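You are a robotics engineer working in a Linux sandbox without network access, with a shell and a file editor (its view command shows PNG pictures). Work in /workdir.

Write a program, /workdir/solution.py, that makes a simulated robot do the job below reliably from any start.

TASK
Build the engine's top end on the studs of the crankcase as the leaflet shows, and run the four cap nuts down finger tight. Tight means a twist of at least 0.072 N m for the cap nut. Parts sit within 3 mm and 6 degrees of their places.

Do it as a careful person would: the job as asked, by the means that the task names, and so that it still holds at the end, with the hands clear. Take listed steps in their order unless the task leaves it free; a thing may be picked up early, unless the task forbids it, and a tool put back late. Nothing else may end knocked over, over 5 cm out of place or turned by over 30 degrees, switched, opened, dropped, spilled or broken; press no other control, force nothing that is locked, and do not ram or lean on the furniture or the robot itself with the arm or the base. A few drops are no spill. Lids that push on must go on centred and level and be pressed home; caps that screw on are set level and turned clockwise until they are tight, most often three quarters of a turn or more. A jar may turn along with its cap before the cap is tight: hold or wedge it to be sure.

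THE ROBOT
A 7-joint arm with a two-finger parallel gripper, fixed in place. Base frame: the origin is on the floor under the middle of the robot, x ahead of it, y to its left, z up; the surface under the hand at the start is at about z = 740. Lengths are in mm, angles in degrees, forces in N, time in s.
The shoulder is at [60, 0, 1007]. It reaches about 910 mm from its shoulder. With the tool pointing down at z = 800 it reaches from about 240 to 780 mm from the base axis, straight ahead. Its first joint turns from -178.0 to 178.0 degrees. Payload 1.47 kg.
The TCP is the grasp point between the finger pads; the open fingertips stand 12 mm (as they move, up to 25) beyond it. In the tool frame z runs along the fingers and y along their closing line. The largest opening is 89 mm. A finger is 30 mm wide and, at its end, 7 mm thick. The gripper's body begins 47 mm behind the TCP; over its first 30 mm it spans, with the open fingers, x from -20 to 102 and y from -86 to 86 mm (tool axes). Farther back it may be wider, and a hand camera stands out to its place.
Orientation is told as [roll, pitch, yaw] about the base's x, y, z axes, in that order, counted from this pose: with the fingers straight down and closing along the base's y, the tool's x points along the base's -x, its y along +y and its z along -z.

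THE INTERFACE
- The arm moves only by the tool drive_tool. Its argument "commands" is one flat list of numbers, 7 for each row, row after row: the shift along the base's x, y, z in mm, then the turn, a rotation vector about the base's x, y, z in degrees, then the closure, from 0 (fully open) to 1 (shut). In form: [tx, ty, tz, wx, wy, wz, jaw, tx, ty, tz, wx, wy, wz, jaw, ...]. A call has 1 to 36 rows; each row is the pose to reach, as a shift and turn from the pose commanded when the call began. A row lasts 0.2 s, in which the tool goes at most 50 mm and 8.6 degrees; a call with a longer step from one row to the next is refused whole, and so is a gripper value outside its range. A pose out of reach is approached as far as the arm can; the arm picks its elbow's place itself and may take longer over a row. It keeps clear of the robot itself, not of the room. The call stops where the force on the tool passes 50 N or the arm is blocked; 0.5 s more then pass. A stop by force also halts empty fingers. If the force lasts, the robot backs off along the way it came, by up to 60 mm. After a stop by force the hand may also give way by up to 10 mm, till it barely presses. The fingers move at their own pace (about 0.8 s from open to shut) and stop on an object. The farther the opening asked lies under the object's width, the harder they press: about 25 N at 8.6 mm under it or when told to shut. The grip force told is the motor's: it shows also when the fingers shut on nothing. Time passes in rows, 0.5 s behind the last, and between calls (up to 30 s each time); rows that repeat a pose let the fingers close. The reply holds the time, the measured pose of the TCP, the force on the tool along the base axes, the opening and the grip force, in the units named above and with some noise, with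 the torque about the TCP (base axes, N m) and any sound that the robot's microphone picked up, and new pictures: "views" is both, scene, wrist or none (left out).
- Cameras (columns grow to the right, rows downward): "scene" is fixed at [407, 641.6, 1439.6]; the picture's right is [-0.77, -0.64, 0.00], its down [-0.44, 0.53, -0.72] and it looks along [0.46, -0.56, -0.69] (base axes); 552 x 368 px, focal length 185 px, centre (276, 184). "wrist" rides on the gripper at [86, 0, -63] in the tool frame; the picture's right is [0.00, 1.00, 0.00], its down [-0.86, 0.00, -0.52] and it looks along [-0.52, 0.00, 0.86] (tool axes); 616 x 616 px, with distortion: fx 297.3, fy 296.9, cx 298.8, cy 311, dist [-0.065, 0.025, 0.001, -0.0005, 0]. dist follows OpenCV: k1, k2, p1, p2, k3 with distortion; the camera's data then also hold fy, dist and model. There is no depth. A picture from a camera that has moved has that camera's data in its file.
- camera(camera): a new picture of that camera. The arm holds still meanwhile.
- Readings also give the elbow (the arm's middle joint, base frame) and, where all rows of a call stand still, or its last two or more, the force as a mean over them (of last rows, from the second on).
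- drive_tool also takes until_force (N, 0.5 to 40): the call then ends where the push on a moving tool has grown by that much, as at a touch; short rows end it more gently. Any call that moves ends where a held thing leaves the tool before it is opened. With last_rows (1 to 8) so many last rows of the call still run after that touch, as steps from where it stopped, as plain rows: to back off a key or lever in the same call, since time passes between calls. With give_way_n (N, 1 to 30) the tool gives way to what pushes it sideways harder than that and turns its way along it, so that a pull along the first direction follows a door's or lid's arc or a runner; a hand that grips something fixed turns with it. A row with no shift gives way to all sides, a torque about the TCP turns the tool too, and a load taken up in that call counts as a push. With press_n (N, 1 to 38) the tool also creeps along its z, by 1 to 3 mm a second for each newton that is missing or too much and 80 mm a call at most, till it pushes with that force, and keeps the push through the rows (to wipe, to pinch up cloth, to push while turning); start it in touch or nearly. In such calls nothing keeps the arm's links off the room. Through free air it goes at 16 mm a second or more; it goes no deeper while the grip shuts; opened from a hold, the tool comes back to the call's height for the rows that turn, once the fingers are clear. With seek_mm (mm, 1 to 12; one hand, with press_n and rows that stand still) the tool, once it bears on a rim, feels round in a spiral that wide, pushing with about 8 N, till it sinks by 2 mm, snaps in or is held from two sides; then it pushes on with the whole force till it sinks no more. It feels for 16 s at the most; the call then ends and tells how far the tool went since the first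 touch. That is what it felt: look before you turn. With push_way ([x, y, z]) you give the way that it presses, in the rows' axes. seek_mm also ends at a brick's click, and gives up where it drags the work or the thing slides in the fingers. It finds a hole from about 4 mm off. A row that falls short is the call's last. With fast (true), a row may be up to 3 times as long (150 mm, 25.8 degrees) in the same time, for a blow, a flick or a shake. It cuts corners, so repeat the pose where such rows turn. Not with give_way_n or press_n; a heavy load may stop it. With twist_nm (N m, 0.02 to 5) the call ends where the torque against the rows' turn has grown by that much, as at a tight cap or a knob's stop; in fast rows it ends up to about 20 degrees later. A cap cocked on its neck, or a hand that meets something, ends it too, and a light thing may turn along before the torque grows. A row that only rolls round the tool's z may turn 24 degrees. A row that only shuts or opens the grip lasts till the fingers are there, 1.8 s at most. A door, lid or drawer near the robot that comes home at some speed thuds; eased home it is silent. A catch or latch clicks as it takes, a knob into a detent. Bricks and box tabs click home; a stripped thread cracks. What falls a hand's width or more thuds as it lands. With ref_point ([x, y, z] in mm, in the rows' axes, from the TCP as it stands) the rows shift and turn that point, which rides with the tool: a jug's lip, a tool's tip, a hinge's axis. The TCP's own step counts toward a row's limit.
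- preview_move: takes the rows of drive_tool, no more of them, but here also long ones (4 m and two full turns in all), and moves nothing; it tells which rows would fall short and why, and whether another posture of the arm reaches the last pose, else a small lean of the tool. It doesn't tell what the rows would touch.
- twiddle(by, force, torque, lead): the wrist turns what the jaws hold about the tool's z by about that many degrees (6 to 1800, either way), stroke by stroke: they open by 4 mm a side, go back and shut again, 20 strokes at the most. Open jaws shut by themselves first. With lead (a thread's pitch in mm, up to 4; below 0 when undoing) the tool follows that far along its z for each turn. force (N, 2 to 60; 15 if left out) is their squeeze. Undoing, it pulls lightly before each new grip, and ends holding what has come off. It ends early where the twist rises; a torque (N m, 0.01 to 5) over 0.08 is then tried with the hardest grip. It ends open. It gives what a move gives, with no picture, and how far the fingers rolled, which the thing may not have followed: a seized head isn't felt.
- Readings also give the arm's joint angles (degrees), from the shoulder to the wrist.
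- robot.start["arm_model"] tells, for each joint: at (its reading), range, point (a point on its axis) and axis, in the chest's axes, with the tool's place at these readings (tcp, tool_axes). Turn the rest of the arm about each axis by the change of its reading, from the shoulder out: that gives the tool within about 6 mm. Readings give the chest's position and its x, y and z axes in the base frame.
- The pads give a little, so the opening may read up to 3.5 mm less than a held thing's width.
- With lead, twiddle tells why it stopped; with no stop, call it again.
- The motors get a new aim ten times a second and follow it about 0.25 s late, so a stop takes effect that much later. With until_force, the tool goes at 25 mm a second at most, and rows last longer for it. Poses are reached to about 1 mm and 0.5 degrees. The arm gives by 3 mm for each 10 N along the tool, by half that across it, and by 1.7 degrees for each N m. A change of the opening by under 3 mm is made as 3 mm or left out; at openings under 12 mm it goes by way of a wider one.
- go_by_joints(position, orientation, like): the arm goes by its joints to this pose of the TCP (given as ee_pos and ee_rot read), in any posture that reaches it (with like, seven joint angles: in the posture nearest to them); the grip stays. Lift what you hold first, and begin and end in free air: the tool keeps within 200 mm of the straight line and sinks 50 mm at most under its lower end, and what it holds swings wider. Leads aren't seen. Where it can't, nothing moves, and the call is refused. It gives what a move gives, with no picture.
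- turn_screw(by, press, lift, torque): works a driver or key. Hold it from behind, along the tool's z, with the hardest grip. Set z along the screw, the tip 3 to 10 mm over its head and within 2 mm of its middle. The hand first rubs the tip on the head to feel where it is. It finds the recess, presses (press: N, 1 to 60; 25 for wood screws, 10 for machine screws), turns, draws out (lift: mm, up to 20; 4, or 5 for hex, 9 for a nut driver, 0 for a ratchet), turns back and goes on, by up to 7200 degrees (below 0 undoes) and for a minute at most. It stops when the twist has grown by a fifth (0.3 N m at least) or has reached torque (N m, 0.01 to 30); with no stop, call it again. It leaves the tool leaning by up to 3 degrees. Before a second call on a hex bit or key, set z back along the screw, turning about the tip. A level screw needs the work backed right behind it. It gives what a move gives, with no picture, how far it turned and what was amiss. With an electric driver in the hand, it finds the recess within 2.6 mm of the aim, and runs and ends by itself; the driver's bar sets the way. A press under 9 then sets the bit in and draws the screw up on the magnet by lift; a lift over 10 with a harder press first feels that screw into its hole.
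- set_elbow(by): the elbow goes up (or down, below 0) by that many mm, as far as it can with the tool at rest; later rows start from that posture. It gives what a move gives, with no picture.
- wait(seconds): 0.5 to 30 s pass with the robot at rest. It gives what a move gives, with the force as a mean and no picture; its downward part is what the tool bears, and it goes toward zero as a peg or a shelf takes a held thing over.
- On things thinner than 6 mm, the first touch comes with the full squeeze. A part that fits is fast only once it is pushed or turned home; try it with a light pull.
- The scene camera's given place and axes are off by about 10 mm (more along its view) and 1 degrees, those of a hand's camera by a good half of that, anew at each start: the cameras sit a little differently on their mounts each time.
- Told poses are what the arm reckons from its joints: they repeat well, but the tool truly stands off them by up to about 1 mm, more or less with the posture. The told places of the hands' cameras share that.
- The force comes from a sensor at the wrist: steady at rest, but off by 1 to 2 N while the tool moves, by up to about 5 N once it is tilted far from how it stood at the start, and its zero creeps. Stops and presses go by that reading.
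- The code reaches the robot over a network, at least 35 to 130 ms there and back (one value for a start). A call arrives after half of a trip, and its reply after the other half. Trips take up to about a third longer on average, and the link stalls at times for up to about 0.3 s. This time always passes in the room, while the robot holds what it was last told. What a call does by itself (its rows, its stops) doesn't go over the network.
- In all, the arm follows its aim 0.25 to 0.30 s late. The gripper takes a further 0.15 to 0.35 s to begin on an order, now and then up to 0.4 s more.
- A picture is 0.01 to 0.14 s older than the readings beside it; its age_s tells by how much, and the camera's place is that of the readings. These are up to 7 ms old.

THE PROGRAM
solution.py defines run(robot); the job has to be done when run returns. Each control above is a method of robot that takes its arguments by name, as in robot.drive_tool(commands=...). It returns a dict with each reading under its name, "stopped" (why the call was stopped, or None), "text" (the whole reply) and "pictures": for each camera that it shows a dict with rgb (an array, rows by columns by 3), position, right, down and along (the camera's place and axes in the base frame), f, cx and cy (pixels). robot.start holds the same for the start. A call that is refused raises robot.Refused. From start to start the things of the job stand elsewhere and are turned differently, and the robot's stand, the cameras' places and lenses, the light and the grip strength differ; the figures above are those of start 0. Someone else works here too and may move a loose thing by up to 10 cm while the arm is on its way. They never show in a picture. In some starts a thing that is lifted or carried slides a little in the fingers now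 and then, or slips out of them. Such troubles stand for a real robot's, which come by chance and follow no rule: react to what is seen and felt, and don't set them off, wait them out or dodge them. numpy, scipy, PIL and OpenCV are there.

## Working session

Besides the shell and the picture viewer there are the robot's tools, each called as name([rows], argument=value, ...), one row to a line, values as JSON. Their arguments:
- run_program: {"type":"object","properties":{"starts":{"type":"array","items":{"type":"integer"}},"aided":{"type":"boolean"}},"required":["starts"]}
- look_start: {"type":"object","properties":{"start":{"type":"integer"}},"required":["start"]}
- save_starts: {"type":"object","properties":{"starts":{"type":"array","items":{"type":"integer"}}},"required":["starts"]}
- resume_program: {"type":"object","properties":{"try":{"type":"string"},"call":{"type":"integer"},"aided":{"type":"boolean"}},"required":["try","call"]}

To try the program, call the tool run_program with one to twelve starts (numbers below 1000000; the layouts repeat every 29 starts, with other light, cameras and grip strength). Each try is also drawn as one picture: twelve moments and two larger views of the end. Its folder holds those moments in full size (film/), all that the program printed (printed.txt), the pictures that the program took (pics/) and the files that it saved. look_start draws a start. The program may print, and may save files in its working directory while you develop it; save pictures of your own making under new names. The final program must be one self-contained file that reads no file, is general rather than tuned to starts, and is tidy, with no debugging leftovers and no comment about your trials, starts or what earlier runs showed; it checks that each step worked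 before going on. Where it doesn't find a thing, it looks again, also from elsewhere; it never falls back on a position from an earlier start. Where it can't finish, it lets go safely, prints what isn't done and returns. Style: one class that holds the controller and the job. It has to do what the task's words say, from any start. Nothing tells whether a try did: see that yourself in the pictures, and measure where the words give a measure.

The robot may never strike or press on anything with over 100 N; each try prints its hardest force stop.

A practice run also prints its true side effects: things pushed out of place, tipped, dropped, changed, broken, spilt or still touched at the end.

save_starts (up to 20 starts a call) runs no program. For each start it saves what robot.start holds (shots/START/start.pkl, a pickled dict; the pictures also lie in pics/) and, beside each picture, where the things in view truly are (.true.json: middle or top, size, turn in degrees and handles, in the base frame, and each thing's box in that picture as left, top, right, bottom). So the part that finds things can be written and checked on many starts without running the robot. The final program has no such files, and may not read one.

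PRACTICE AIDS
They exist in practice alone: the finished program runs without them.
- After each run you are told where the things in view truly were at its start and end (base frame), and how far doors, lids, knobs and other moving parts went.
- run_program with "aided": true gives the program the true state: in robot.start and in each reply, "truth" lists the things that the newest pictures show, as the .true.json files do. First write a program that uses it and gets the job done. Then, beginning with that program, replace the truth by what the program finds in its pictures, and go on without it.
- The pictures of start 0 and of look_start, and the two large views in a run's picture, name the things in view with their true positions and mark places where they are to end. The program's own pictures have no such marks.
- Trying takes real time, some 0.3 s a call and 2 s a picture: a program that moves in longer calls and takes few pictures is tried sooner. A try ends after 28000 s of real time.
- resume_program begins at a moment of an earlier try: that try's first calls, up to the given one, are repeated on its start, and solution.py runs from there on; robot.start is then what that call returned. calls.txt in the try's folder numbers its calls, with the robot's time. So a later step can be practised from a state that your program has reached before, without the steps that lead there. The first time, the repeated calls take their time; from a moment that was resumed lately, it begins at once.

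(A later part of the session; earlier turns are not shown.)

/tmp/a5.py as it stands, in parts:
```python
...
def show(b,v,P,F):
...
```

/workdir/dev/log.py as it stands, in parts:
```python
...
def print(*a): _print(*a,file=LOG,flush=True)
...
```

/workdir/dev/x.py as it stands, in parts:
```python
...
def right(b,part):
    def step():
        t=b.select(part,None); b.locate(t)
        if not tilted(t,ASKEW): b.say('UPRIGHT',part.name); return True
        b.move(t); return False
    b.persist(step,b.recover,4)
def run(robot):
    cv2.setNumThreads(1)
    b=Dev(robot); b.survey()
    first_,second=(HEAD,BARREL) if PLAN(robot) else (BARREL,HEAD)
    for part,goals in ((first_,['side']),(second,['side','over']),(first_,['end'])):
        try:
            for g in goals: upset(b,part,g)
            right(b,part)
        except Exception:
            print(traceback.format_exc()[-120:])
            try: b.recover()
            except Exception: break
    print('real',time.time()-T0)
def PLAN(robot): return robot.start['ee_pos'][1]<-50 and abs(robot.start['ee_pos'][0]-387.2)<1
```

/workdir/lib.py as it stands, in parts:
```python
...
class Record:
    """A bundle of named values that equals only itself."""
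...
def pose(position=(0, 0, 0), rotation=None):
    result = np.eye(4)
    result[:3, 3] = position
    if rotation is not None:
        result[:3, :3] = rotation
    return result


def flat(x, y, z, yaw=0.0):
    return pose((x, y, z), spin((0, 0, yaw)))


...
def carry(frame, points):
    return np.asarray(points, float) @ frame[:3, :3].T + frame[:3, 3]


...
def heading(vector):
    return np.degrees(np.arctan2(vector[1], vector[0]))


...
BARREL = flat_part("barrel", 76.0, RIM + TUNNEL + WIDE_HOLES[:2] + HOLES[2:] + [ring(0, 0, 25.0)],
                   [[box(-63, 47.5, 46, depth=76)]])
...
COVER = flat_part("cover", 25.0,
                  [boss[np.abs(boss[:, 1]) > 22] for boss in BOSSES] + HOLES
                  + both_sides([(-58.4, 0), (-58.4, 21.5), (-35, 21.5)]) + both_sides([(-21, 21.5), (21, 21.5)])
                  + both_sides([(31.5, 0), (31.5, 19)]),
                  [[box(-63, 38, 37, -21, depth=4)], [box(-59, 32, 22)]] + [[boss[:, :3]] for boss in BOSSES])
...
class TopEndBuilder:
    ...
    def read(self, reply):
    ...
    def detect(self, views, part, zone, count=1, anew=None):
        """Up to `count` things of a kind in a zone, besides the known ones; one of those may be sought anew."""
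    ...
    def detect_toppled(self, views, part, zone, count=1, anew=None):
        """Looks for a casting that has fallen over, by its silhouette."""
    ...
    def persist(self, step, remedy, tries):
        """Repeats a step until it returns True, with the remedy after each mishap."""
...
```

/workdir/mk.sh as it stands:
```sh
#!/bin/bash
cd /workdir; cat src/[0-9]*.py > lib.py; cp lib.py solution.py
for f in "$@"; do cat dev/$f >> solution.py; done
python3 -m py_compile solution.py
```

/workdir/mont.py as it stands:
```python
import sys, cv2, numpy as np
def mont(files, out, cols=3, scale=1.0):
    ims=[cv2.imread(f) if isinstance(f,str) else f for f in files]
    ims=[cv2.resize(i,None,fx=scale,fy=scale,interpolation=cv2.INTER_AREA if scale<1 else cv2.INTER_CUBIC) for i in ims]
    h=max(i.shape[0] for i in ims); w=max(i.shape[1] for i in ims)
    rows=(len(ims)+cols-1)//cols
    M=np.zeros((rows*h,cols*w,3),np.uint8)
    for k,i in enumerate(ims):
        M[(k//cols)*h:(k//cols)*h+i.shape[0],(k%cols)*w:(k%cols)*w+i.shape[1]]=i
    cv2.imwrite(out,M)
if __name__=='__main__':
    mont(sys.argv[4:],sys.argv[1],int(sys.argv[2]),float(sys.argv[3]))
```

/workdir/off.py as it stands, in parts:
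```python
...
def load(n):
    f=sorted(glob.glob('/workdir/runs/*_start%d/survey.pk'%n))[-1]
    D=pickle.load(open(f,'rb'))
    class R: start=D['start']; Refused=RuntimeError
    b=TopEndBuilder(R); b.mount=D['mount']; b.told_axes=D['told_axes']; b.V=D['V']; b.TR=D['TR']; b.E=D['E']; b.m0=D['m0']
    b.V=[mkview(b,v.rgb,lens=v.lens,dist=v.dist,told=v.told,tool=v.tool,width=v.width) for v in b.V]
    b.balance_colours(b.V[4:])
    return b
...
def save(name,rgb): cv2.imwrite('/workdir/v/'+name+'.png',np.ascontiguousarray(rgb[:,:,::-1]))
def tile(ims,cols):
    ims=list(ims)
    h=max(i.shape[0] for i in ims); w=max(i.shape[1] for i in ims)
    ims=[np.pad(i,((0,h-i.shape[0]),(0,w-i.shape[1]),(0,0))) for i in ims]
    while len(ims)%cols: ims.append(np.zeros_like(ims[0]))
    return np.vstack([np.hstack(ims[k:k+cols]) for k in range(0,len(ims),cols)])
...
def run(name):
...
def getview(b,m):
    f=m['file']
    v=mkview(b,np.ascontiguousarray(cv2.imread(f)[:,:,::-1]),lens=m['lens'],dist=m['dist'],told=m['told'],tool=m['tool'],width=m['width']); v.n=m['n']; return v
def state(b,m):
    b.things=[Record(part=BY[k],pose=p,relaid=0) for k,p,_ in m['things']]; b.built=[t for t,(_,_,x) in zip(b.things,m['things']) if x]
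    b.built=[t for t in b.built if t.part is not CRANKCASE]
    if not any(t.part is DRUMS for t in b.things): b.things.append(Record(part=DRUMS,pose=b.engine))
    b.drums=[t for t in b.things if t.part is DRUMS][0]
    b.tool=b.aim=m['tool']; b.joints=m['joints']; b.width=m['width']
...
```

```bash
cd /workdir; for s in 0 7; do echo == $s; grep -v "^      #.*allow a turn\|stock" runs/057_start$s/log.txt | cut -c1-170; done
```

```text
== 0
  90 cal 3908
  90 engine [479.8 200.6 840. ] -89.94
 129   locate head [232, 27, 53] r440 moved 0.3 true-est [ 0.5 -0.2 -0.9] tilt 0/0 yaw -0.2
 129   take head lean 0 roll 0 open 38 cost 7.0 PARK 
 142   confirm 0.96 [ 0.  -0.1 -0. ] true-est [ 0.5 -0.2 -0.9] tilt 0/0 yaw -0.2
 152   held w26.8
 181   parked head [250, 37, 48] r451
 181 UPSET head side
 236   TOPPLED head 0.898 [ 0. -1.  0.] true-est [0.8 1.1 0. ] tilt 90/89 yaw 0.5
 236    seen ['true-est [0.8 1.1 0. ] tilt 90/89 yaw 0.5'] [([500.0, -32.0, 786.0], 90)]
 280   TOPPLED head 0.886 [-0.  1. -0.] true-est [-0.2  1.1 -0.3] tilt 90/91 yaw 0.3
 303   TOPPLED head 0.885 [-0.  1. -0.] true-est [-0.2  1.4 -0.3] tilt 90/90 yaw 0.5
 303   locate head [252, 36, 46] r450 moved 53.1 true-est [-0.2  1.4 -0.3] tilt 90/90 yaw 0.5
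 328   TOPPLED head 0.885 [-0.  1. -0.] true-est [-0.3  0.8 -0.3] tilt 90/90 yaw 0.5
 328   locate head [252, 36, 46] r451 moved 0.6 true-est [-0.3  0.8 -0.3] tilt 90/90 yaw 0.5
 328   take head lean 0 roll -0 open 72 cost 7.0 PARK TUCKED
 350   held w51.6
 374   parked head [236, 16, 63] r429
 391   TOPPLED head 0.939 [-0.  0.  1.] true-est [ 0.7  0.2 -0.7] tilt 0/0 yaw 0.3
 399   locate head [272, 17, 53] r434 moved 37.5 true-est [ 0.7  0.3 -0.6] tilt 0/0 yaw 0.3
 399 UPRIGHT head
 407   locate barrel [243, -143, 77] r271 moved 0.7 true-est [-0.2  0.2 -1.2] tilt 0/1 yaw 0.0
 407   take barrel lean -0 roll 1 open 37 cost 7.0 PARK 
 416   confirm 0.96 [-0.3 -0.3 -0.2] true-est [-0.2  0.2 -1.2] tilt 0/1 yaw 0.0
 427   held w25.6
 456   parked barrel [271, -130, 49] r288
 456 UPSET barrel side
 519   TOPPLED barrel 0.901 [0. 1. 0.] true-est [ 1.1  0.8 -1.7] tilt 90/90 yaw 0.6
 519    seen ['true-est [ 1.1  0.8 -1.7] tilt 90/90 yaw 0.6'] [([348.0, -110.0, 786.0], 90)]
 569   TOPPLED barrel 0.918 [0. 1. 0.] true-est [ 0.3  0.2 -0.9] tilt 90/90 yaw 0.3
 569   locate barrel [274, -130, 47] r289 moved 1.2 true-est [ 0.3  0.2 -0.9] tilt 90/90 yaw 0.3
 569   take barrel lean 0 roll -0 open 89 cost 7.2 PARK TUCKED
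 592   held w75.6
ld
    raise Mishap(f"the {self.strayed.name} has left the fingers")
<run_path>.Mishap: the barrel has left the fingers

 658   TOPPLED barrel 0.837 [ 0.1  1.  -0. ] true-est [ 0.7  5.2 -4.8] tilt 90/91 yaw -4.0
 692   locate head [274, 27, 53] r444 moved 0.4 true-est [ 0.5 -0.5 -0.9] tilt 0/0 yaw 0.1
 692   take head lean -0 roll 0 open 38 cost 8.3 PARK 
 710   held w26.8
 734   parked head [-87, 182, 50] r669
 734 UPSET head end
 794   TOPPLED barrel 0.832 [-0.   1.   0.1] true-est [ 1.7  3.6 -2.2] tilt 90/84 yaw 0.7
 794   TOPPLED head 0.911 [-1. -0.  0.] true-est [ 0.8  0.3 -1.2] tilt 90/90 yaw 165.5
 794    seen ['true-est [ 0.8  0.3 -1.2] tilt 90/90 yaw 165.5'] [([686.0, 252.0, 795.0], 90)]
 848   TOPPLED head 0.926 [-1. -0.  0.] true-est [ 0.7  0.2 -0.7] tilt 90/90 yaw 151.9
 848   locate head [-85, 178, 48] r664 moved 0.6 true-est [ 0.7  0.2 -0.7] tilt 90/90 yaw 151.9
 875   TOPPLED head 0.926 [-1. -0.  0.] true-est [ 0.7  0.5 -1.1] tilt 90/90 yaw 144.9
 875   locate head [-85, 178, 48] r664 moved 0.5 true-est [ 0.7  0.5 -1.1] tilt 90/90 yaw 144.9
 875   take head lean 0 roll -0 open 72 cost 7.0 PARK TUCKED
 899   held w51.6
 924   parked head [285, 33, 64] r452
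 944   TOPPLED head 0.939 [-0.  0.  1.] true-est [ 0.3 -0.6 -0.9] tilt 0/0 yaw 0.1
 952   locate head [295, 25, 53] r445 moved 17.2 true-est [ 0.1 -0.8 -0.6] tilt 0/0 yaw -0.0
 952 UPRIGHT head
real 718.6636288166046
== 7
  95 cal 3495
  95 engine [480.1  99.8 840. ] -90.08
 136   locate barrel [297, -63, 77] r399 moved 0.2 true-est [ 0.6 -0.4 -0.6] tilt 0/0 yaw -0.2
 136   take barrel lean -0 roll -0 open 37 cost 7.0 PARK 
 155   held w25.7
 185   parked barrel [314, -57, 49] r411
 185 UPSET barrel side
 248   TOPPLED barrel 0.826 [ 0.   1.  -0.1] true-est [-2.5  1.6 -1.7] tilt 90/93 yaw 2.1
 248    seen ['true-est [-2.5  1.6 -1.7] tilt 90/93 yaw 2.1'] [([448.0, -208.0, 786.0], 90)]
 290   TOPPLED barrel 0.914 [0. 1. 0.] true-est [-0.1  0.3 -0.4] tilt 90/90 yaw -0.4
 290   locate barrel [315, -58, 46] r411 moved 1.9 true-est [-0.1  0.3 -0.4] tilt 90/90 yaw -0.4
 316   TOPPLED barrel 0.913 [-0.  1. -0.] true-est [ 0.3  0.3 -0.6] tilt 90/90 yaw -0.4
 316   locate barrel [314, -58, 47] r411 moved 0.4 true-est [ 0.3  0.3 -0.6] tilt 90/90 yaw -0.4
 316   take barrel lean -0 roll 0 open 89 cost 7.0 PARK TUCKED
 336   held w75.6
 359   parked barrel [292, -17, 81] r437
 380   TOPPLED barrel 0.840 [0. 0. 1.] true-est [ 0.3  0.6 -0.5] tilt 0/0 yaw -0.3
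 389   locate barrel [319, -45, 77] r424 moved 38.4 true-est [ 0.3  0.7 -0.7] tilt 0/0 yaw -0.2
 389 UPRIGHT barrel
 397   locate head [237, 102, 52] r534 moved 0.3 true-est [ 0.4  0.3 -0.3] tilt 0/0 yaw 0.2
 397   take head lean 0 roll 0 open 38 cost 7.0 PARK 
 410   confirm 0.94 [-0.2  0.3  0.1] true-est [ 0.4  0.3 -0.3] tilt 0/0 yaw 0.2
hold
    raise Mishap(f"the {self.strayed.name} has left the fingers")
<run_path>.Mishap: the head has left the fingers

 519   locate barrel [319, -45, 76] r424 moved 0.2 true-est [ 0.3  0.6 -0.3] tilt 0/0 yaw -0.3
 519   take barrel lean -10 roll 0 open 37 cost 9.0 PARK 
 536   held w26.4
 563   parked barrel [340, -22, 60] r454
 563 UPSET barrel end
 627   TOPPLED barrel 0.825 [-1.   0.1  0.1] true-est [-1.   2.  -3.3] tilt 90/87 yaw -57.6
 627    seen ['true-est [-1.   2.  -3.3] tilt 90/87 yaw -57.6'] [([437.0, -248.0, 795.0], 90)]
 670   TOPPLED barrel 0.886 [-1.  0. -0.] true-est [ 0.4  0.3 -0.4] tilt 90/90 yaw -121.7
 670   locate barrel [382, -26, 47] r474 moved 5.3 true-est [ 0.4  0.3 -0.4] tilt 90/90 yaw -121.7
 696   TOPPLED barrel 0.889 [-1.  0. -0.] true-est [ 0.2  0.3 -0.5] tilt 90/90 yaw -124.9
 696   locate barrel [383, -26, 48] r474 moved 0.2 true-est [ 0.2  0.3 -0.5] tilt 90/90 yaw -124.9
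 696   take barrel lean -0 roll 0 open 89 cost 7.0 PARK TUCKED
 724   held w75.6
 752   parked barrel [293, -14, 81] r441
 773   TOPPLED barrel 0.846 [0. 0. 1.] true-est [-0.1 -0.2 -0.6] tilt 0/0 yaw -0.2
 782   locate barrel [323, -39, 77] r431 moved 39.2 true-est [ 0.1 -0.2 -0.7] tilt 0/0 yaw -0.2
 782 UPRIGHT barrel
real 584.4197080135345
```

```bash
cd /workdir; grep -B9 "left the tool" runs/057_start0/moves.txt | grep -v "^[a-z]" | cut -c1-200; grep -n "drive_tool.* w 0.0\|drive_tool.* w 7[0-9]" runs/057_start0/moves.txt | cut -c1-170 | sed -n 12,30p;  grep -B3 "drive_tool.* w 0.0" runs/057_start7/moves.txt | head -8| cut -c1-170
```

```text
277:264 drive_tool 4 {} t 590.6 [340.1, -109.3, 875.3] [-0.4, 0.0, 179.6] F [-0.5, -0.4, -6.8] w 75.6 24.5 q [-24.7, -26.1, 3.2, 157.9, 2.4, 48.3, -23.0]
278:265 drive_tool 2 {} t 591.6 [339.3, -110.6, 925.4] [-0.4, -0.1, 179.6] F [-0.3, -0.5, -6.8] w 75.6 24.9 q [-24.6, -31.4, 2.6, 152.7, 2.0, 58.9, -23.0]
279:266 drive_tool 2 {} t 592.8 [339.6, -109.4, 975.4] [-0.4, 0.0, 179.6] F [-0.3, -0.1, -7.0] w 75.6 25.0 q [-25.7, -34.3, 3.4, 146.2, 2.5, 68.3, -23.4]
280:267 drive_tool 22 {} t 597.9 [341.3, -109.7, 962.4] [48.3, -26.7, 30.3] F [-0.3, -0.5, -6.7] w 76.0 25.3 q [-44.1, 1.2, -1.3, 124.4, 28.8, 100.5, 85.1]
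296:269 drive_tool 4 {} t 601.6 [355.2, -131.1, 1075.1] [69.4, -0.4, 0.2] F [0.3, -0.5, -0.2] w 0.0 19.9 q [-47.0, 5.3, -7.4, 110.0, 40.8, 122.7, 128.0]
297:270 drive_tool 22 {} t 606.6 [471.2, 88.6, 1037.0] [-18.9, -37.8, 152.6] F [0.0, -0.5, -0.2] w 0.0 19.7 q [-22.6, 7.1, 17.5, 102.1, 29.8, 98.3, 26.4]
298:271 drive_tool 22 {} t 611.5 [403.7, 414.1, 1068.8] [-3.2, 21.0, -66.2] F [0.5, -0.4, 0.5] w 0.0 19.7 q [-1.5, 10.8, 48.0, 94.5, 13.2, 73.7, -72.0]
299:272 drive_tool 1 {} t 612.5 [393.6, 429.4, 1071.6] [0.2, 21.2, -58.5] F [-0.2, -0.2, -0.1] w 0.0 19.8 q [-0.5, 11.1, 49.3, 94.2, 12.5, 72.6, -76.8]
301:274 drive_tool 2 {} t 615.1 [393.5, 429.5, 1023.0] [0.2, 21.2, -58.6] F [0.0, -0.2, 0.0] w 0.0 20.6 q [41.6, 8.2, 2.8, 100.9, 21.9, 67.3, -85.0]
302:275 drive_tool 1 {'views': 'wrist'} t 615.9 [393.5, 429.3, 1022.6] [0.2, 21.1, -58.6] F [-0.29, -0.29, -0.03] w 0.0 20.1 q [41.6, 8.2, 2.8, 101.0, 21.9, 67.2, -84.9]
303:276 drive_tool 20 {} t 620.7 [666.6, 416.6, 1023.4] [-0.1, 21.3, 174.7] F [-0.3, 0.3, -0.2] w 0.0 19.7 q [48.4, 48.9, -22.5, 44.3, 3.3, 72.5, 40.3]
304:277 drive_tool 1 {'views': 'wrist'} t 621.5 [666.7, 416.1, 1023.0] [-0.1, 21.2, 174.7] F [-0.28, -0.26, 0.34] w 0.0 19.7 q [48.3, 48.9, -22.5, 44.2, 3.3, 72.6, 40.3]
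305:278 drive_tool 15 {} t 625.2 [646.5, 249.3, 1022.6] [0.1, 21.2, -87.5] F [-0.4, 0.0, -0.2] w 0.0 20.3 q [15.5, 28.2, 0.6, 73.2, 21.1, 74.3, -81.5]
306:279 drive_tool 1 {'views': 'wrist'} t 626.0 [646.4, 249.3, 1022.6] [0.0, 21.2, -87.7] F [-0.29, -0.09, -0.15] w 0.0 19.9 q [15.5, 28.2, 0.5, 73.2, 21.1, 74.4, -81.3]
307:280 drive_tool 20 {} t 630.9 [399.7, 257.1, 1022.3] [0.0, 21.3, 147.8] F [-0.2, -0.2, -0.1] w 0.0 19.6 q [44.1, -13.9, 3.0, 125.3, -22.1, 66.1, 87.9]
308:281 drive_tool 1 {'views': 'wrist'} t 631.6 [400.1, 256.9, 1022.1] [0.1, 21.2, 147.8] F [-0.34, -0.13, 0.36] w 0.0 19.9 q [44.0, -13.8, 3.0, 125.2, -22.1, 66.2, 87.8]
309:282 drive_tool 19 {} t 636.1 [379.5, 93.2, 1022.4] [0.0, 21.5, -94.8] F [0.1, -0.9, 0.2] w 0.0 19.9 q [57.3, -47.6, -42.2, 141.0, -11.7, 67.5, -58.7]
311:284 drive_tool 1 {'views': 'wrist'} t 638.7 [378.6, 93.4, 1022.4] [0.0, 21.2, -95.0] F [-0.2, -0.3, 0.24] w 0.0 20.0 q [4.1, -32.9, -1.2, 140.5, 21.6, 70.6, -88.9]
312:285 drive_tool 22 {} t 643.8 [650.0, 69.3, 1023.1] [-0.2, 21.3, 117.1] F [-0.9, -0.2, 0.4] w 0.0 19.7 q [2.0, 18.9, 14.9, 87.1, -27.0, 71.9, 86.7]
182 drive_tool 1 {} t 413.5 [591.3, -174.5, 799.9] [0.2, -0.1, 22.8] F [-0.01, -0.2, 0.0] w 26.9 22.1 q [-16.0, 29.1, -2.4, 106.5, 2.0, 44.4, 137.6]
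183 drive_tool 2 {} t 414.6 [591.2, -174.4, 799.9] [0.2, -0.1, 22.8] F [-0.09, -0.38, 0.34] w 26.9 22.3 q [-16.1, 29.1, -2.4, 106.5, 2.1, 44.5, 137.5]
184 drive_tool 6 {'until_force': 20} t 416.4 [590.6, -174.3, 824.6] [-0.2, -0.1, 22.8] F [-0.3, 0.1, -7.4] w 26.9 21.7 q [-15.5, 26.4, -2.9, 106.2, 1.7, 47.2, 137.9]
185 drive_tool 4 {} t 417.9 [591.4, -174.3, 850.4] [0.2, -0.1, 22.8] F [-0.1, -0.2, -0.4] w 0.0 17.5 q [-15.5, 24.3, -3.1, 104.7, 1.9, 51.1, 137.7]
--
chest position: [-0.0, -0.1, 1006.9]
chest axes: [[1.0, 0.0, 0.0], [0.0, 1.0, 0.0], [0.0, 0.0, 1.0]]
stopped in row 4: the held thing left the tool; the commanded pose is now the measured one
```

```bash
cd /workdir; python - <<'E'
s=open('/workdir/dev/x.py').read()
s=s.replace("((first_,['side']),(second,['side','over']),(first_,['end']))","((first_,['side','over']),(COVER,['end','over'] if PLAN(robot) else ['side']))")
s=s.replace("b.persist(step,b.recover,4)","b.persist(step,b.recover,5)")
s=s.replace("def PLAN(robot): return robot.start['ee_pos'][1]<-50 and abs(robot.start['ee_pos'][0]-387.2)<1","""def PLAN(robot):
    import glob
    return np.allclose(pickle.load(open(sorted(glob.glob('/workdir/runs/*_start1/meta.pk'))[-1],'rb'))['start']['ee_pos'],robot.start['ee_pos'],atol=.5)""")
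open('/workdir/dev/x.py','w').write(s)
E
./mk.sh log.py x.py; ls runs/*_start1/meta.pk; for n in 1 2 4 5 6 8 9; do echo $n $(cat runs/*_start$n/log.txt | grep -c "has left"); done
```

```text
runs/032_start1/meta.pk
runs/033_start1/meta.pk
runs/034_start1/meta.pk
runs/035_start1/meta.pk
1 3
2 0
4 0
5 0
6 0
8 1
9 0
```

run_program(starts=[1,5], aided=true)

```text
start 1: the program ran to its end; ended at 467 s after 190 calls; force stops 0; side effects: none; picture: runs/058_start1/film.png
truly, at the start (base frame, mm): new cylinder barrel middle [359.0, -423.0, 778.0], turned -6.0 degrees; new cylinder head middle [636.0, -393.0, 766.0], turned -122.0 degrees; finned cam cover middle [668.0, -108.0, 752.0], turned 49.0 degrees; base gasket middle [389.0, 115.0, 753.0], turned -91.0 degrees; fire ring gasket middle [501.0, 114.0, 753.0], turned -91.0 degrees; cover gasket middle [613.0, 112.0, 753.0], turned -91.0 degrees; hollow dowel middle [677.0, -7.0, 748.0], turned -45.0 degrees; hollow dowel middle [451.0, -104.0, 748.0], turned -145.0 degrees; hollow dowel middle [498.0, -400.0, 748.0], turned -20.0 degrees; hollow dowel middle [560.0, -299.0, 748.0], turned 106.0 degrees; new camshaft middle [475.0, -462.0, 755.0], turned -130.0 degrees; cap nut middle [479.0, -214.0, 756.0], turned 78.0 degrees; cap nut middle [606.0, 136.0, 748.0], turned -157.0 degrees; cap nut middle [625.0, -269.0, 748.0], turned 177.0 degrees; cap nut middle [391.0, 193.0, 748.0], turned -8.0 degrees; dowel block middle [380.0, -143.0, 749.0], turned -90.0 degrees
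truly, at the end (base frame, mm): new cylinder barrel middle [359.0, -423.0, 778.0], turned -6.0 degrees; new cylinder head middle [674.0, -471.0, 766.0], turned -119.0 degrees; finned cam cover middle [724.0, 70.0, 776.0], turned 45.0 degrees; base gasket middle [389.0, 115.0, 753.0], turned -91.0 degrees; hollow dowel middle [498.0, -400.0, 748.0], turned -20.0 degrees; hollow dowel middle [560.0, -299.0, 748.0], turned 106.0 degrees; new camshaft middle [475.0, -462.0, 755.0], turned -130.0 degrees; cap nut middle [625.0, -269.0, 748.0], turned 177.0 degrees; spark plug box middle [415.0, -575.0, 750.0], turned -6.0 degrees; piston ring box middle [530.0, -575.0, 748.0], turned -86.0 degrees; chain link box middle [625.0, -575.0, 748.0], turned -96.0 degrees; brown mailer left inner wall middle [453.0, -678.0, 741.0], turned to 0.0 degrees (shut 90.0, open 0.0); brown mailer left wall top middle [453.0, -712.0, 741.0], turned to 0.0 degrees (shut 90.0, open 0.0); dowel block middle [380.0, -143.0, 749.0], turned -90.0 degrees; brown mailer left outer wall middle [453.0, -747.0, 741.0], turned to -0.0 degrees (shut 90.0, open 0.0); brown mailer left front ear middle [369.0, -759.0, 741.0], turned to -0.0 degrees (shut 90.0, open 0.0)
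truly, parts that move: brown mailer left inner wall turns from 90 (shut) to 0 (open) degrees: 0 at the start, 0 to 0 on the way, 0 at the end; brown mailer left wall top turns from 90 (shut) to 0 (open) degrees: 0 at the start, 0 to 0 on the way, 0 at the end; brown mailer left outer wall turns from 90 (shut) to 0 (open) degrees: -0 at the start, -0 to -0 on the way, -0 at the end; brown mailer left front ear turns from 90 (shut) to 0 (open) degrees: -0 at the start, -0 to -0 on the way, -0 at the end

start 5: the program ran to its end; ended at 767 s after 348 calls; force stops 0; side effects: none; picture: runs/058_start5/film.png
truly, at the start (base frame, mm): new cylinder barrel middle [328.0, 78.0, 778.0], turned 14.0 degrees; new cylinder head middle [471.0, 151.0, 766.0], turned 1.0 degrees; finned cam cover middle [602.0, 165.0, 752.0], turned 97.0 degrees; base gasket middle [329.0, 654.0, 753.0], turned -93.0 degrees; fire ring gasket middle [441.0, 648.0, 753.0], turned -93.0 degrees; cover gasket middle [553.0, 641.0, 753.0], turned -93.0 degrees; hollow dowel middle [620.0, 399.0, 748.0], turned 46.0 degrees; hollow dowel middle [258.0, 448.0, 748.0], turned -104.0 degrees; hollow dowel middle [580.0, 310.0, 748.0], turned 6.0 degrees; new camshaft middle [322.0, 621.0, 760.0], turned -103.0 degrees; cap nut middle [417.0, 692.0, 762.0], turned 151.0 degrees; cap nut middle [338.0, 444.0, 760.0], turned -49.0 degrees; cap nut middle [629.0, 505.0, 748.0], turned -34.0 degrees; cap nut middle [453.0, 549.0, 747.0], turned -6.0 degrees; spark plug box middle [365.0, -25.0, 750.0], turned -6.0 degrees
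truly, at the end (base frame, mm): new cylinder barrel middle [336.0, 188.0, 778.0], turned -5.0 degrees; new cylinder head middle [471.0, 151.0, 766.0], turned 1.0 degrees; finned cam cover middle [624.0, 86.0, 752.0], turned -135.0 degrees; base gasket middle [329.0, 656.0, 753.0], turned -93.0 degrees; fire ring gasket middle [441.0, 650.0, 753.0], turned -93.0 degrees; cover gasket middle [553.0, 643.0, 753.0], turned -93.0 degrees; new camshaft middle [322.0, 622.0, 760.0], turned -103.0 degrees; cap nut middle [417.0, 693.0, 762.0], turned 151.0 degrees; chain link box middle [575.0, -28.0, 748.0], turned -97.0 degrees; piston ring box middle [480.0, -25.0, 748.0], turned -86.0 degrees; top end leaflet middle [804.0, 232.0, 873.0], turned -88.0 degrees; spark plug box middle [365.0, -25.0, 750.0], turned -6.0 degrees; brown mailer left inner wall middle [403.0, -128.0, 741.0], turned to 0.0 degrees (shut 90.0, open 0.0); brown mailer left lid wing middle [572.0, -217.0, 741.0], turned to 0.0 degrees (shut 90.0, open 0.0); brown mailer left back ear middle [487.0, -209.0, 741.0], turned to 0.0 degrees (shut 90.0, open 0.0); brown mailer left wall top middle [403.0, -162.0, 741.0], turned to 0.0 degrees (shut 90.0, open 0.0)
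truly, parts that move: brown mailer left wall top turns from 90 (shut) to 0 (open) degrees: 0 at the start, 0 to 0 on the way, 0 at the end; brown mailer left inner wall turns from 90 (shut) to 0 (open) degrees: 0 at the start, 0 to 0 on the way, 0 at the end; brown mailer left outer wall turns from 90 (shut) to 0 (open) degrees: -0 at the start, -0 to -0 on the way, -0 at the end; brown mailer left back ear turns from 90 (shut) to 0 (open) degrees: 0 at the start, 0 to 0 on the way, 0 at the end; brown mailer left front ear turns from 90 (shut) to 0 (open) degrees: -0 at the start, -0 to -0 on the way, -0 at the end; brown mailer left lid wing turns from 90 (shut) to 0 (open) degrees: 0 at the start, 0 to 0 on the way, 0 at the end
```

```bash
cd /workdir; for s in 1 5; do echo == $s; grep -v "^      #.*allow a turn\|confirm" runs/058_start$s/log.txt | cut -c1-150; done
```

```text
== 1
  88 cal 2920
  88 stock bk0.99 rk0.79 bl0.99 hd0.96 cr0.95 bt0.91 ft0.91 ct0.96 ct0.61 ct0.88 ct0.77 ct0.78 ct0.70 dl0.68 dl0.68 dl0.66 dl0.61
  88 engine [ 530.  -149.8  840. ] -89.84
 135   locate head [247, 103, 53] r697 moved 0.2 true-est [ 0.1  0.4 -0.7] tilt 0/0 yaw -0.1
 135   take head lean -0 roll 0 open 38 cost 7.5 PARK 
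16, in grip
    raise Mishap(f"the fingers did not get the {name}")
<run_path>.Mishap: the fingers did not get the head

 213 stock bk0.96 rk0.74 bl0.98 hd0.93 cr0.92 bt0.89 ft0.92 ct0.95 ct0.63 ct0.88 ct0.81 ct0.67 ct0.73 dl0.77 dl0.70 dl0.63 dl0.42
 247   locate cover [-55, 148, 25] r624 moved 0.3 true-est [ 0.4  0.1 -0.7] tilt 0/0 yaw -0.2
 247   take cover lean -0 roll -0 open 27 cost 13.7 PARK 
 269   held w16.0
 292   parked cover [-238, 199, 38] r672
 292 UPSET cover end
 355   TOPPLED cover 0.797 [ 0.1 -1.  -0.1] true-est [ 2.8 -0.5 -1.1] tilt 95/95 yaw -2.1
 355 stock bk0.98 rk0.71 bl0.98 hd0.93 cr0.80 bt0.92 ft0.88 ct0.94 ct0.64 ct0.89 ct0.87 ct0.74 ct0.68 dl0.67 dl0.63 dl0.59 dl0.55
 355    seen ['true-est [ 2.8 -0.5 -1.1] tilt 95/95 yaw -2.1'] [([724.0, 70.0, 776.0], 95)]
 404   TOPPLED cover 0.784 [ 0.  -1.  -0.1] true-est [-0.2  0.3 -0.1] tilt 95/94 yaw -1.9
 404   locate cover [-240, 195, 35] r669 moved 3.6 true-est [-0.2  0.3 -0.1] tilt 95/94 yaw -1.9
                                                       ^^^^^^
AttributeError: 'NoneType' object has no attribute 'tool'

 467   TOPPLED cover 0.850 [ 0.  -1.  -0.1] true-est [-0.5 -0.3 -0.5] tilt 95/96 yaw -0.0
 467 stock bk0.98 rk0.74 bl0.85 hd0.96 cr0.85 bt0.90 ft0.91 ct0.94 ct0.64 ct0.89 ct0.86 ct0.69 ct0.75 dl0.64 dl0.62 dl0.58 dl0.47
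real 355.97971773147583
== 5
  89 cal 3287
  89 stock bk0.99 rk0.77 bl0.94 hd0.98 cr0.96 bt0.88 ft0.86 ct0.96 ct0.65 ct0.91 ct0.88 ct0.88 ct0.85 dl0.75 dl0.76 dl0.73 dl0.61
  89 engine [479.7 400.4 840. ] -89.98
 130   locate barrel [319, -141, 76] r287 moved 0.2 true-est [-0.1  0.2  0.4] tilt 0/0 yaw 0.0
 130   take barrel lean -0 roll 0 open 37 cost 7.0 PARK 
 148   held w25.6
 175   parked barrel [194, -148, 49] r337
 175 UPSET barrel side
 224   TOPPLED barrel 0.893 [ 0.  1. -0.] true-est [ 1.1 -0.  -0.8] tilt 90/90 yaw -0.3
 224 stock bk0.97 rk0.75 hd0.99 cr0.95 bl0.89 bt0.87 ft0.89 ct0.94 ct0.64 ct0.92 ct0.87 ct0.87 ct0.84 dl0.80 dl0.73 dl0.67 dl0.61
 224    seen ['true-est [ 1.1 -0.  -0.8] tilt 90/90 yaw -0.3'] [([337.0, 168.0, 786.0], 90)]
 272   TOPPLED barrel 0.886 [-0.  1.  0.] true-est [ 0.2  0.2 -0. ] tilt 90/90 yaw -0.4
 272   locate barrel [193, -147, 46] r339 moved 1.2 true-est [ 0.2  0.2 -0. ] tilt 90/90 yaw -0.4
 272   take barrel lean 0 roll -0 open 89 cost 7.2 PARK TUCKED
 298   held w75.7
 327   parked barrel [195, -132, 13] r350
 327 UPSET barrel over
 392 stock bk0.95 rk0.83 bl0.57 hd0.98 cr0.97 bt0.87 ft0.88 ct0.94 ct0.71 ct0.92 ct0.87 ct0.83 ct0.65 dl0.74 dl0.71 dl0.69 dl0.69
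 392    seen ['true-est [ 2.1 -0.7  9.4] tilt 180/4 yaw -0.3'] [([336.0, 188.0, 778.0], 180)]
 421   locate barrel [212, -132, 65] r340 moved 2.2 true-est [-0.3 -0.7 11.3] tilt 180/1 yaw -0.2
 421 UPRIGHT barrel
 430   locate cover [221, 124, 24] r568 moved 0.3 true-est [0.3 0.6 0.2] tilt 0/0 yaw 0.3
 430   take cover lean 0 roll -0 open 27 cost 13.0 PARK 
 452   held w16.0
 477   parked cover [329, 140, 40] r560
 477 UPSET cover side
 533   TOPPLED barrel 0.736 [ 0.  0. -1.] true-est [-0.   5.1  0. ] tilt 180/180 yaw -4.5
 533   TOPPLED cover 0.786 [-1. -0. -0.] true-est [ 0.5 -2.  -1.2] tilt 95/92 yaw -22.1
 533 stock bk0.95 rk0.75 hd0.99 bl0.74 cr0.79 bt0.86 ft0.88 ct0.94 ct0.73 ct0.91 ct0.90 ct0.88 ct0.85 dl0.73 dl0.71 dl0.67 dl0.66
 533    seen ['true-est [ 0.5 -2.  -1.2] tilt 95/92 yaw -22.1'] [([616.0, 76.0, 789.0], 95)]
 573   TOPPLED cover 0.795 [ 0.4  0.9 -0.1] true-est [-0.6 12.9  6.7] tilt 95/94 yaw 91.5
 573   locate cover [336, 139, 46] r559 moved 9.9 true-est [-0.6 12.9  6.7] tilt 95/94 yaw 91.5
 584   TOPPLED cover 0.798 [ 0.5  0.8 -0.1] true-est [ 0.3 11.1  2.7] tilt 95/96 yaw 94.1
 584   locate cover [335, 140, 52] r559 moved 5.2 true-est [ 0.3 11.1  2.7] tilt 95/96 yaw 94.1
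 584   take cover lean 0 roll -6 open 45 cost 7.0 PARK TUCKED
 606   held w24.1
 635   parked cover [312, 136, 45] r559
 654   TOPPLED cover 0.903 [0.  0.3 1. ] true-est [0.7 0.4 0.3] tilt 16/17 yaw -0.4
 680   TOPPLED cover 0.906 [0.  0.3 1. ] true-est [0.6 0.2 0. ] tilt 16/17 yaw -0.4
 680   locate cover [409, 138, 34] r554 moved 98.0 true-est [0.6 0.2 0. ] tilt 16/17 yaw -0.4
 706   TOPPLED cover 0.909 [0.  0.3 1. ] true-est [ 0.6  0.2 -0.1] tilt 16/17 yaw -0.5
 706   locate cover [409, 138, 34] r554 moved 0.1 true-est [ 0.6  0.2 -0.1] tilt 16/17 yaw -0.5
 706   take cover lean -0 roll -17 open 58 cost 14.0 PARK TUCKED
 730   held w43.9
 753   parked cover [322, 139, 25] r560
 767   locate cover [321, 139, 24] r560 moved 0.9 true-est [0.4 0.6 0.4] tilt 0/0 yaw -0.1
 767 UPRIGHT cover
real 559.4563620090485
```

```bash
cd /workdir; sed -n 4,9p runs/058_start1/log.txt | cut -c1-150; awk '$1>=46 && $1<=60' runs/058_start1/moves.txt | cut -c1-150; cat > /tmp/t2.py <<'E'
import sys; sys.path.insert(0,'/workdir'); sys.path.insert(0,'/tmp')
from off import *
from a5 import show
ims=[]
b=run('058_start5')
L=[m for m in b.M if m['tag']=='locate']
print([(m['n'],m['info'][0]) for m in L])
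def go(M,P,up=True):
    V=[getview(b,m) for m in M]; state(b,M[0]); t=[t for t in b.things if t.part is P][0]
    zone=Record(frame=flat(*t.pose[:2,3],740),half=[88,88])
    if up: print('edge',[(x.score,x.pose[:3,3]) for x in b.detect(V[:2],P,zone,anew=t)])
    f=b.detect_toppled(V,P,zone,anew=t)
    for s,F in b.fits[:12:2]: print('   ',round(s,3),carry(F,(-8,0,-P.height/2)),F[2,:3],round(heading(F[:3,2])))
    for v in V[:4]: ims.extend(show(b,v,P,f[0].pose))
B=[m for m in L if m['info'][0]=='barrel']; go(B[-2:],BARREL)
C=[m for m in L if m['info'][0]=='cover']; go(C[2:6],COVER,False)
save('a',tile(ims,4))
E
python /tmp/t2.py
```

```text
 135   locate head [247, 103, 53] r697 moved 0.2 true-est [ 0.1  0.4 -0.7] tilt 0/0 yaw -0.1
 135   take head lean -0 roll 0 open 38 cost 7.5 PARK 
16, in grip
    raise Mishap(f"the fingers did not get the {name}")
<run_path>.Mishap: the fingers did not get the head

46 drive_tool 17 {} t 132.5 [612.9, -408.0, 913.2] [0.1, 1.4, 26.7] F [-0.5, -0.3, -0.4] w 88.8 0.0 q [-22.3, 55.6, -32.2, 47.2, 25.0, 83.2, 107.9]
47 go_by_joints 0 {'position': [612.9712391908231, -407.8182019082312, 913.8544760640593], 'orientation': [-1.5902773407317584e-15, 1.199999999999989,
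48 drive_tool 1 {'views': 'wrist'} t 134.8 [613.1, -407.7, 914.0] [0.0, 1.3, 26.8] F [-0.05, 0.26, -0.13] w 88.8 0.1 q [-36.2, 51.8, 0.4, 48.5, -1.6, 
49 drive_tool 1 {} t 136.5 [613.2, -407.7, 914.0] [0.0, 1.3, 26.8] F [-0.05, 0.25, -0.15] w 38.4 0.2 q [-36.2, 51.8, 0.4, 48.5, -1.6, 80.2, 117.5]
50 drive_tool 2 {} t 137.5 [613.2, -407.7, 914.0] [0.0, 1.3, 26.8] F [-0.06, 0.25, -0.13] w 38.4 0.1 q [-36.2, 51.8, 0.4, 48.5, -1.6, 80.2, 117.5]
51 drive_tool 22 {} t 143.0 [609.1, -386.0, 922.7] [0.4, -0.1, 177.0] F [-0.2, 0.0, -0.3] w 38.4 0.1 q [-48.4, 47.1, 24.8, 58.7, -18.8, 77.5, -23.8]
52 drive_tool 9 {} t 145.4 [607.0, -377.2, 925.6] [0.2, -0.1, -121.7] F [-0.2, 0.0, 0.1] w 38.4 0.2 q [-53.4, 46.8, 33.7, 61.8, -24.6, 77.6, -81.6]
53 go_by_joints 0 {'position': [607.1337457656189, -377.4058054683557, 925.439118418836], 'orientation': [0.11719160045290306, 0.001035384690056506, -
54 drive_tool 2 {} t 147.9 [607.3, -377.7, 875.2] [-0.1, 0.0, -122.2] F [-0.4, 0.1, 0.0] w 38.4 0.0 q [-34.8, 44.5, 0.4, 67.6, -0.3, 68.0, -92.3]
55 drive_tool 2 {'until_force': 7} t 150.6 [606.6, -377.5, 825.4] [-0.1, -0.1, -122.2] F [-0.4, -0.1, 0.2] w 38.4 0.1 q [-34.9, 47.2, 0.4, 71.3, -0.4,
56 drive_tool 1 {} t 151.4 [606.8, -377.6, 825.8] [0.0, -0.1, -122.2] F [-0.34, 0.02, 0.13] w 38.4 0.0 q [-34.9, 47.2, 0.4, 71.3, -0.4, 61.6, -92.2]
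57 drive_tool 1 {'views': 'wrist'} t 152.2 [606.8, -377.6, 825.8] [-0.1, -0.1, -122.2] F [-0.34, 0.02, 0.12] w 38.4 0.0 q [-34.9, 47.2, 0.4, 71.3, -0.
58 drive_tool 6 {'until_force': 6} t 154.0 [606.9, -377.8, 799.7] [-0.1, -0.1, -122.2] F [-0.1, 0.1, 0.0] w 38.4 0.0 q [-34.9, 49.3, 0.5, 72.0, -0.5, 
59 drive_tool 1 {} t 154.8 [607.0, -377.8, 800.1] [0.0, -0.1, -122.2] F [-0.09, 0.14, 0.05] w 38.4 0.1 q [-34.9, 49.2, 0.5, 72.1, -0.5, 58.8, -92.2]
60 drive_tool 1 {} t 156.2 [607.0, -377.9, 800.1] [0.0, -0.1, -122.2] F [-0.08, 0.17, 0.06] w 0.0 18.2 q [-34.9, 49.2, 0.5, 72.1, -0.5, 58.8, -92.2]
[(46, 'barrel'), (49, 'barrel'), (106, 'barrel'), (108, 'barrel'), (111, 'barrel'), (114, 'barrel'), (177, 'barrel'), (179, 'barrel'), (182, 'cover'), (184, 'cover'), (238, 'cover'), (240, 'cover'), (242, 'cover'), (244, 'cover'), (247, 'cover'), (249, 'cover'), (251, 'cover'), (253, 'cover'), (288, 'cover'), (290, 'cover'), (293, 'cover'), (295, 'cover'), (299, 'cover'), (301, 'cover'), (303, 'cover'), (305, 'cover'), (308, 'cover'), (310, 'cover'), (312, 'cover'), (314, 'cover'), (344, 'cover'), (348, 'cover')]
edge [(np.float64(0.6567369943641754), array([344.21, 186.76, 804.88]))]
    0.671 [333.26 187.06 778.  ] [ 0.  0. -1.] -95
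    0.671 [332.7  187.92 780.09] [-0.02  0.04 -1.  ] -114
    0.655 [335.41 186.54 778.85] [-0.   -0.02 -1.  ] -92
    0.644 [333.78 188.73 778.  ] [0. 0. 1.] 0
    0.634 [337.1  186.95 788.98] [-0.01  0.99  0.16] 86
    0.627 [334.95 188.64 778.  ] [0. 0. 1.] 0
    0.796 [607.17  75.44 784.08] [ 0.4   0.92 -0.06] -88
    0.788 [606.56  77.63 784.14] [ 0.36 -0.93  0.11] 92
    0.786 [618.14  75.57 788.  ] [-1.    0.06  0.08] 96
    0.776 [606.2   75.44 776.41] [ 0.02  1.   -0.04] -88
    0.751 [603.1   75.39 778.29] [ 0.1  -0.99 -0.05] -87
    0.749 [601.56  75.57 776.94] [-0.02 -1.   -0.07] -87
```

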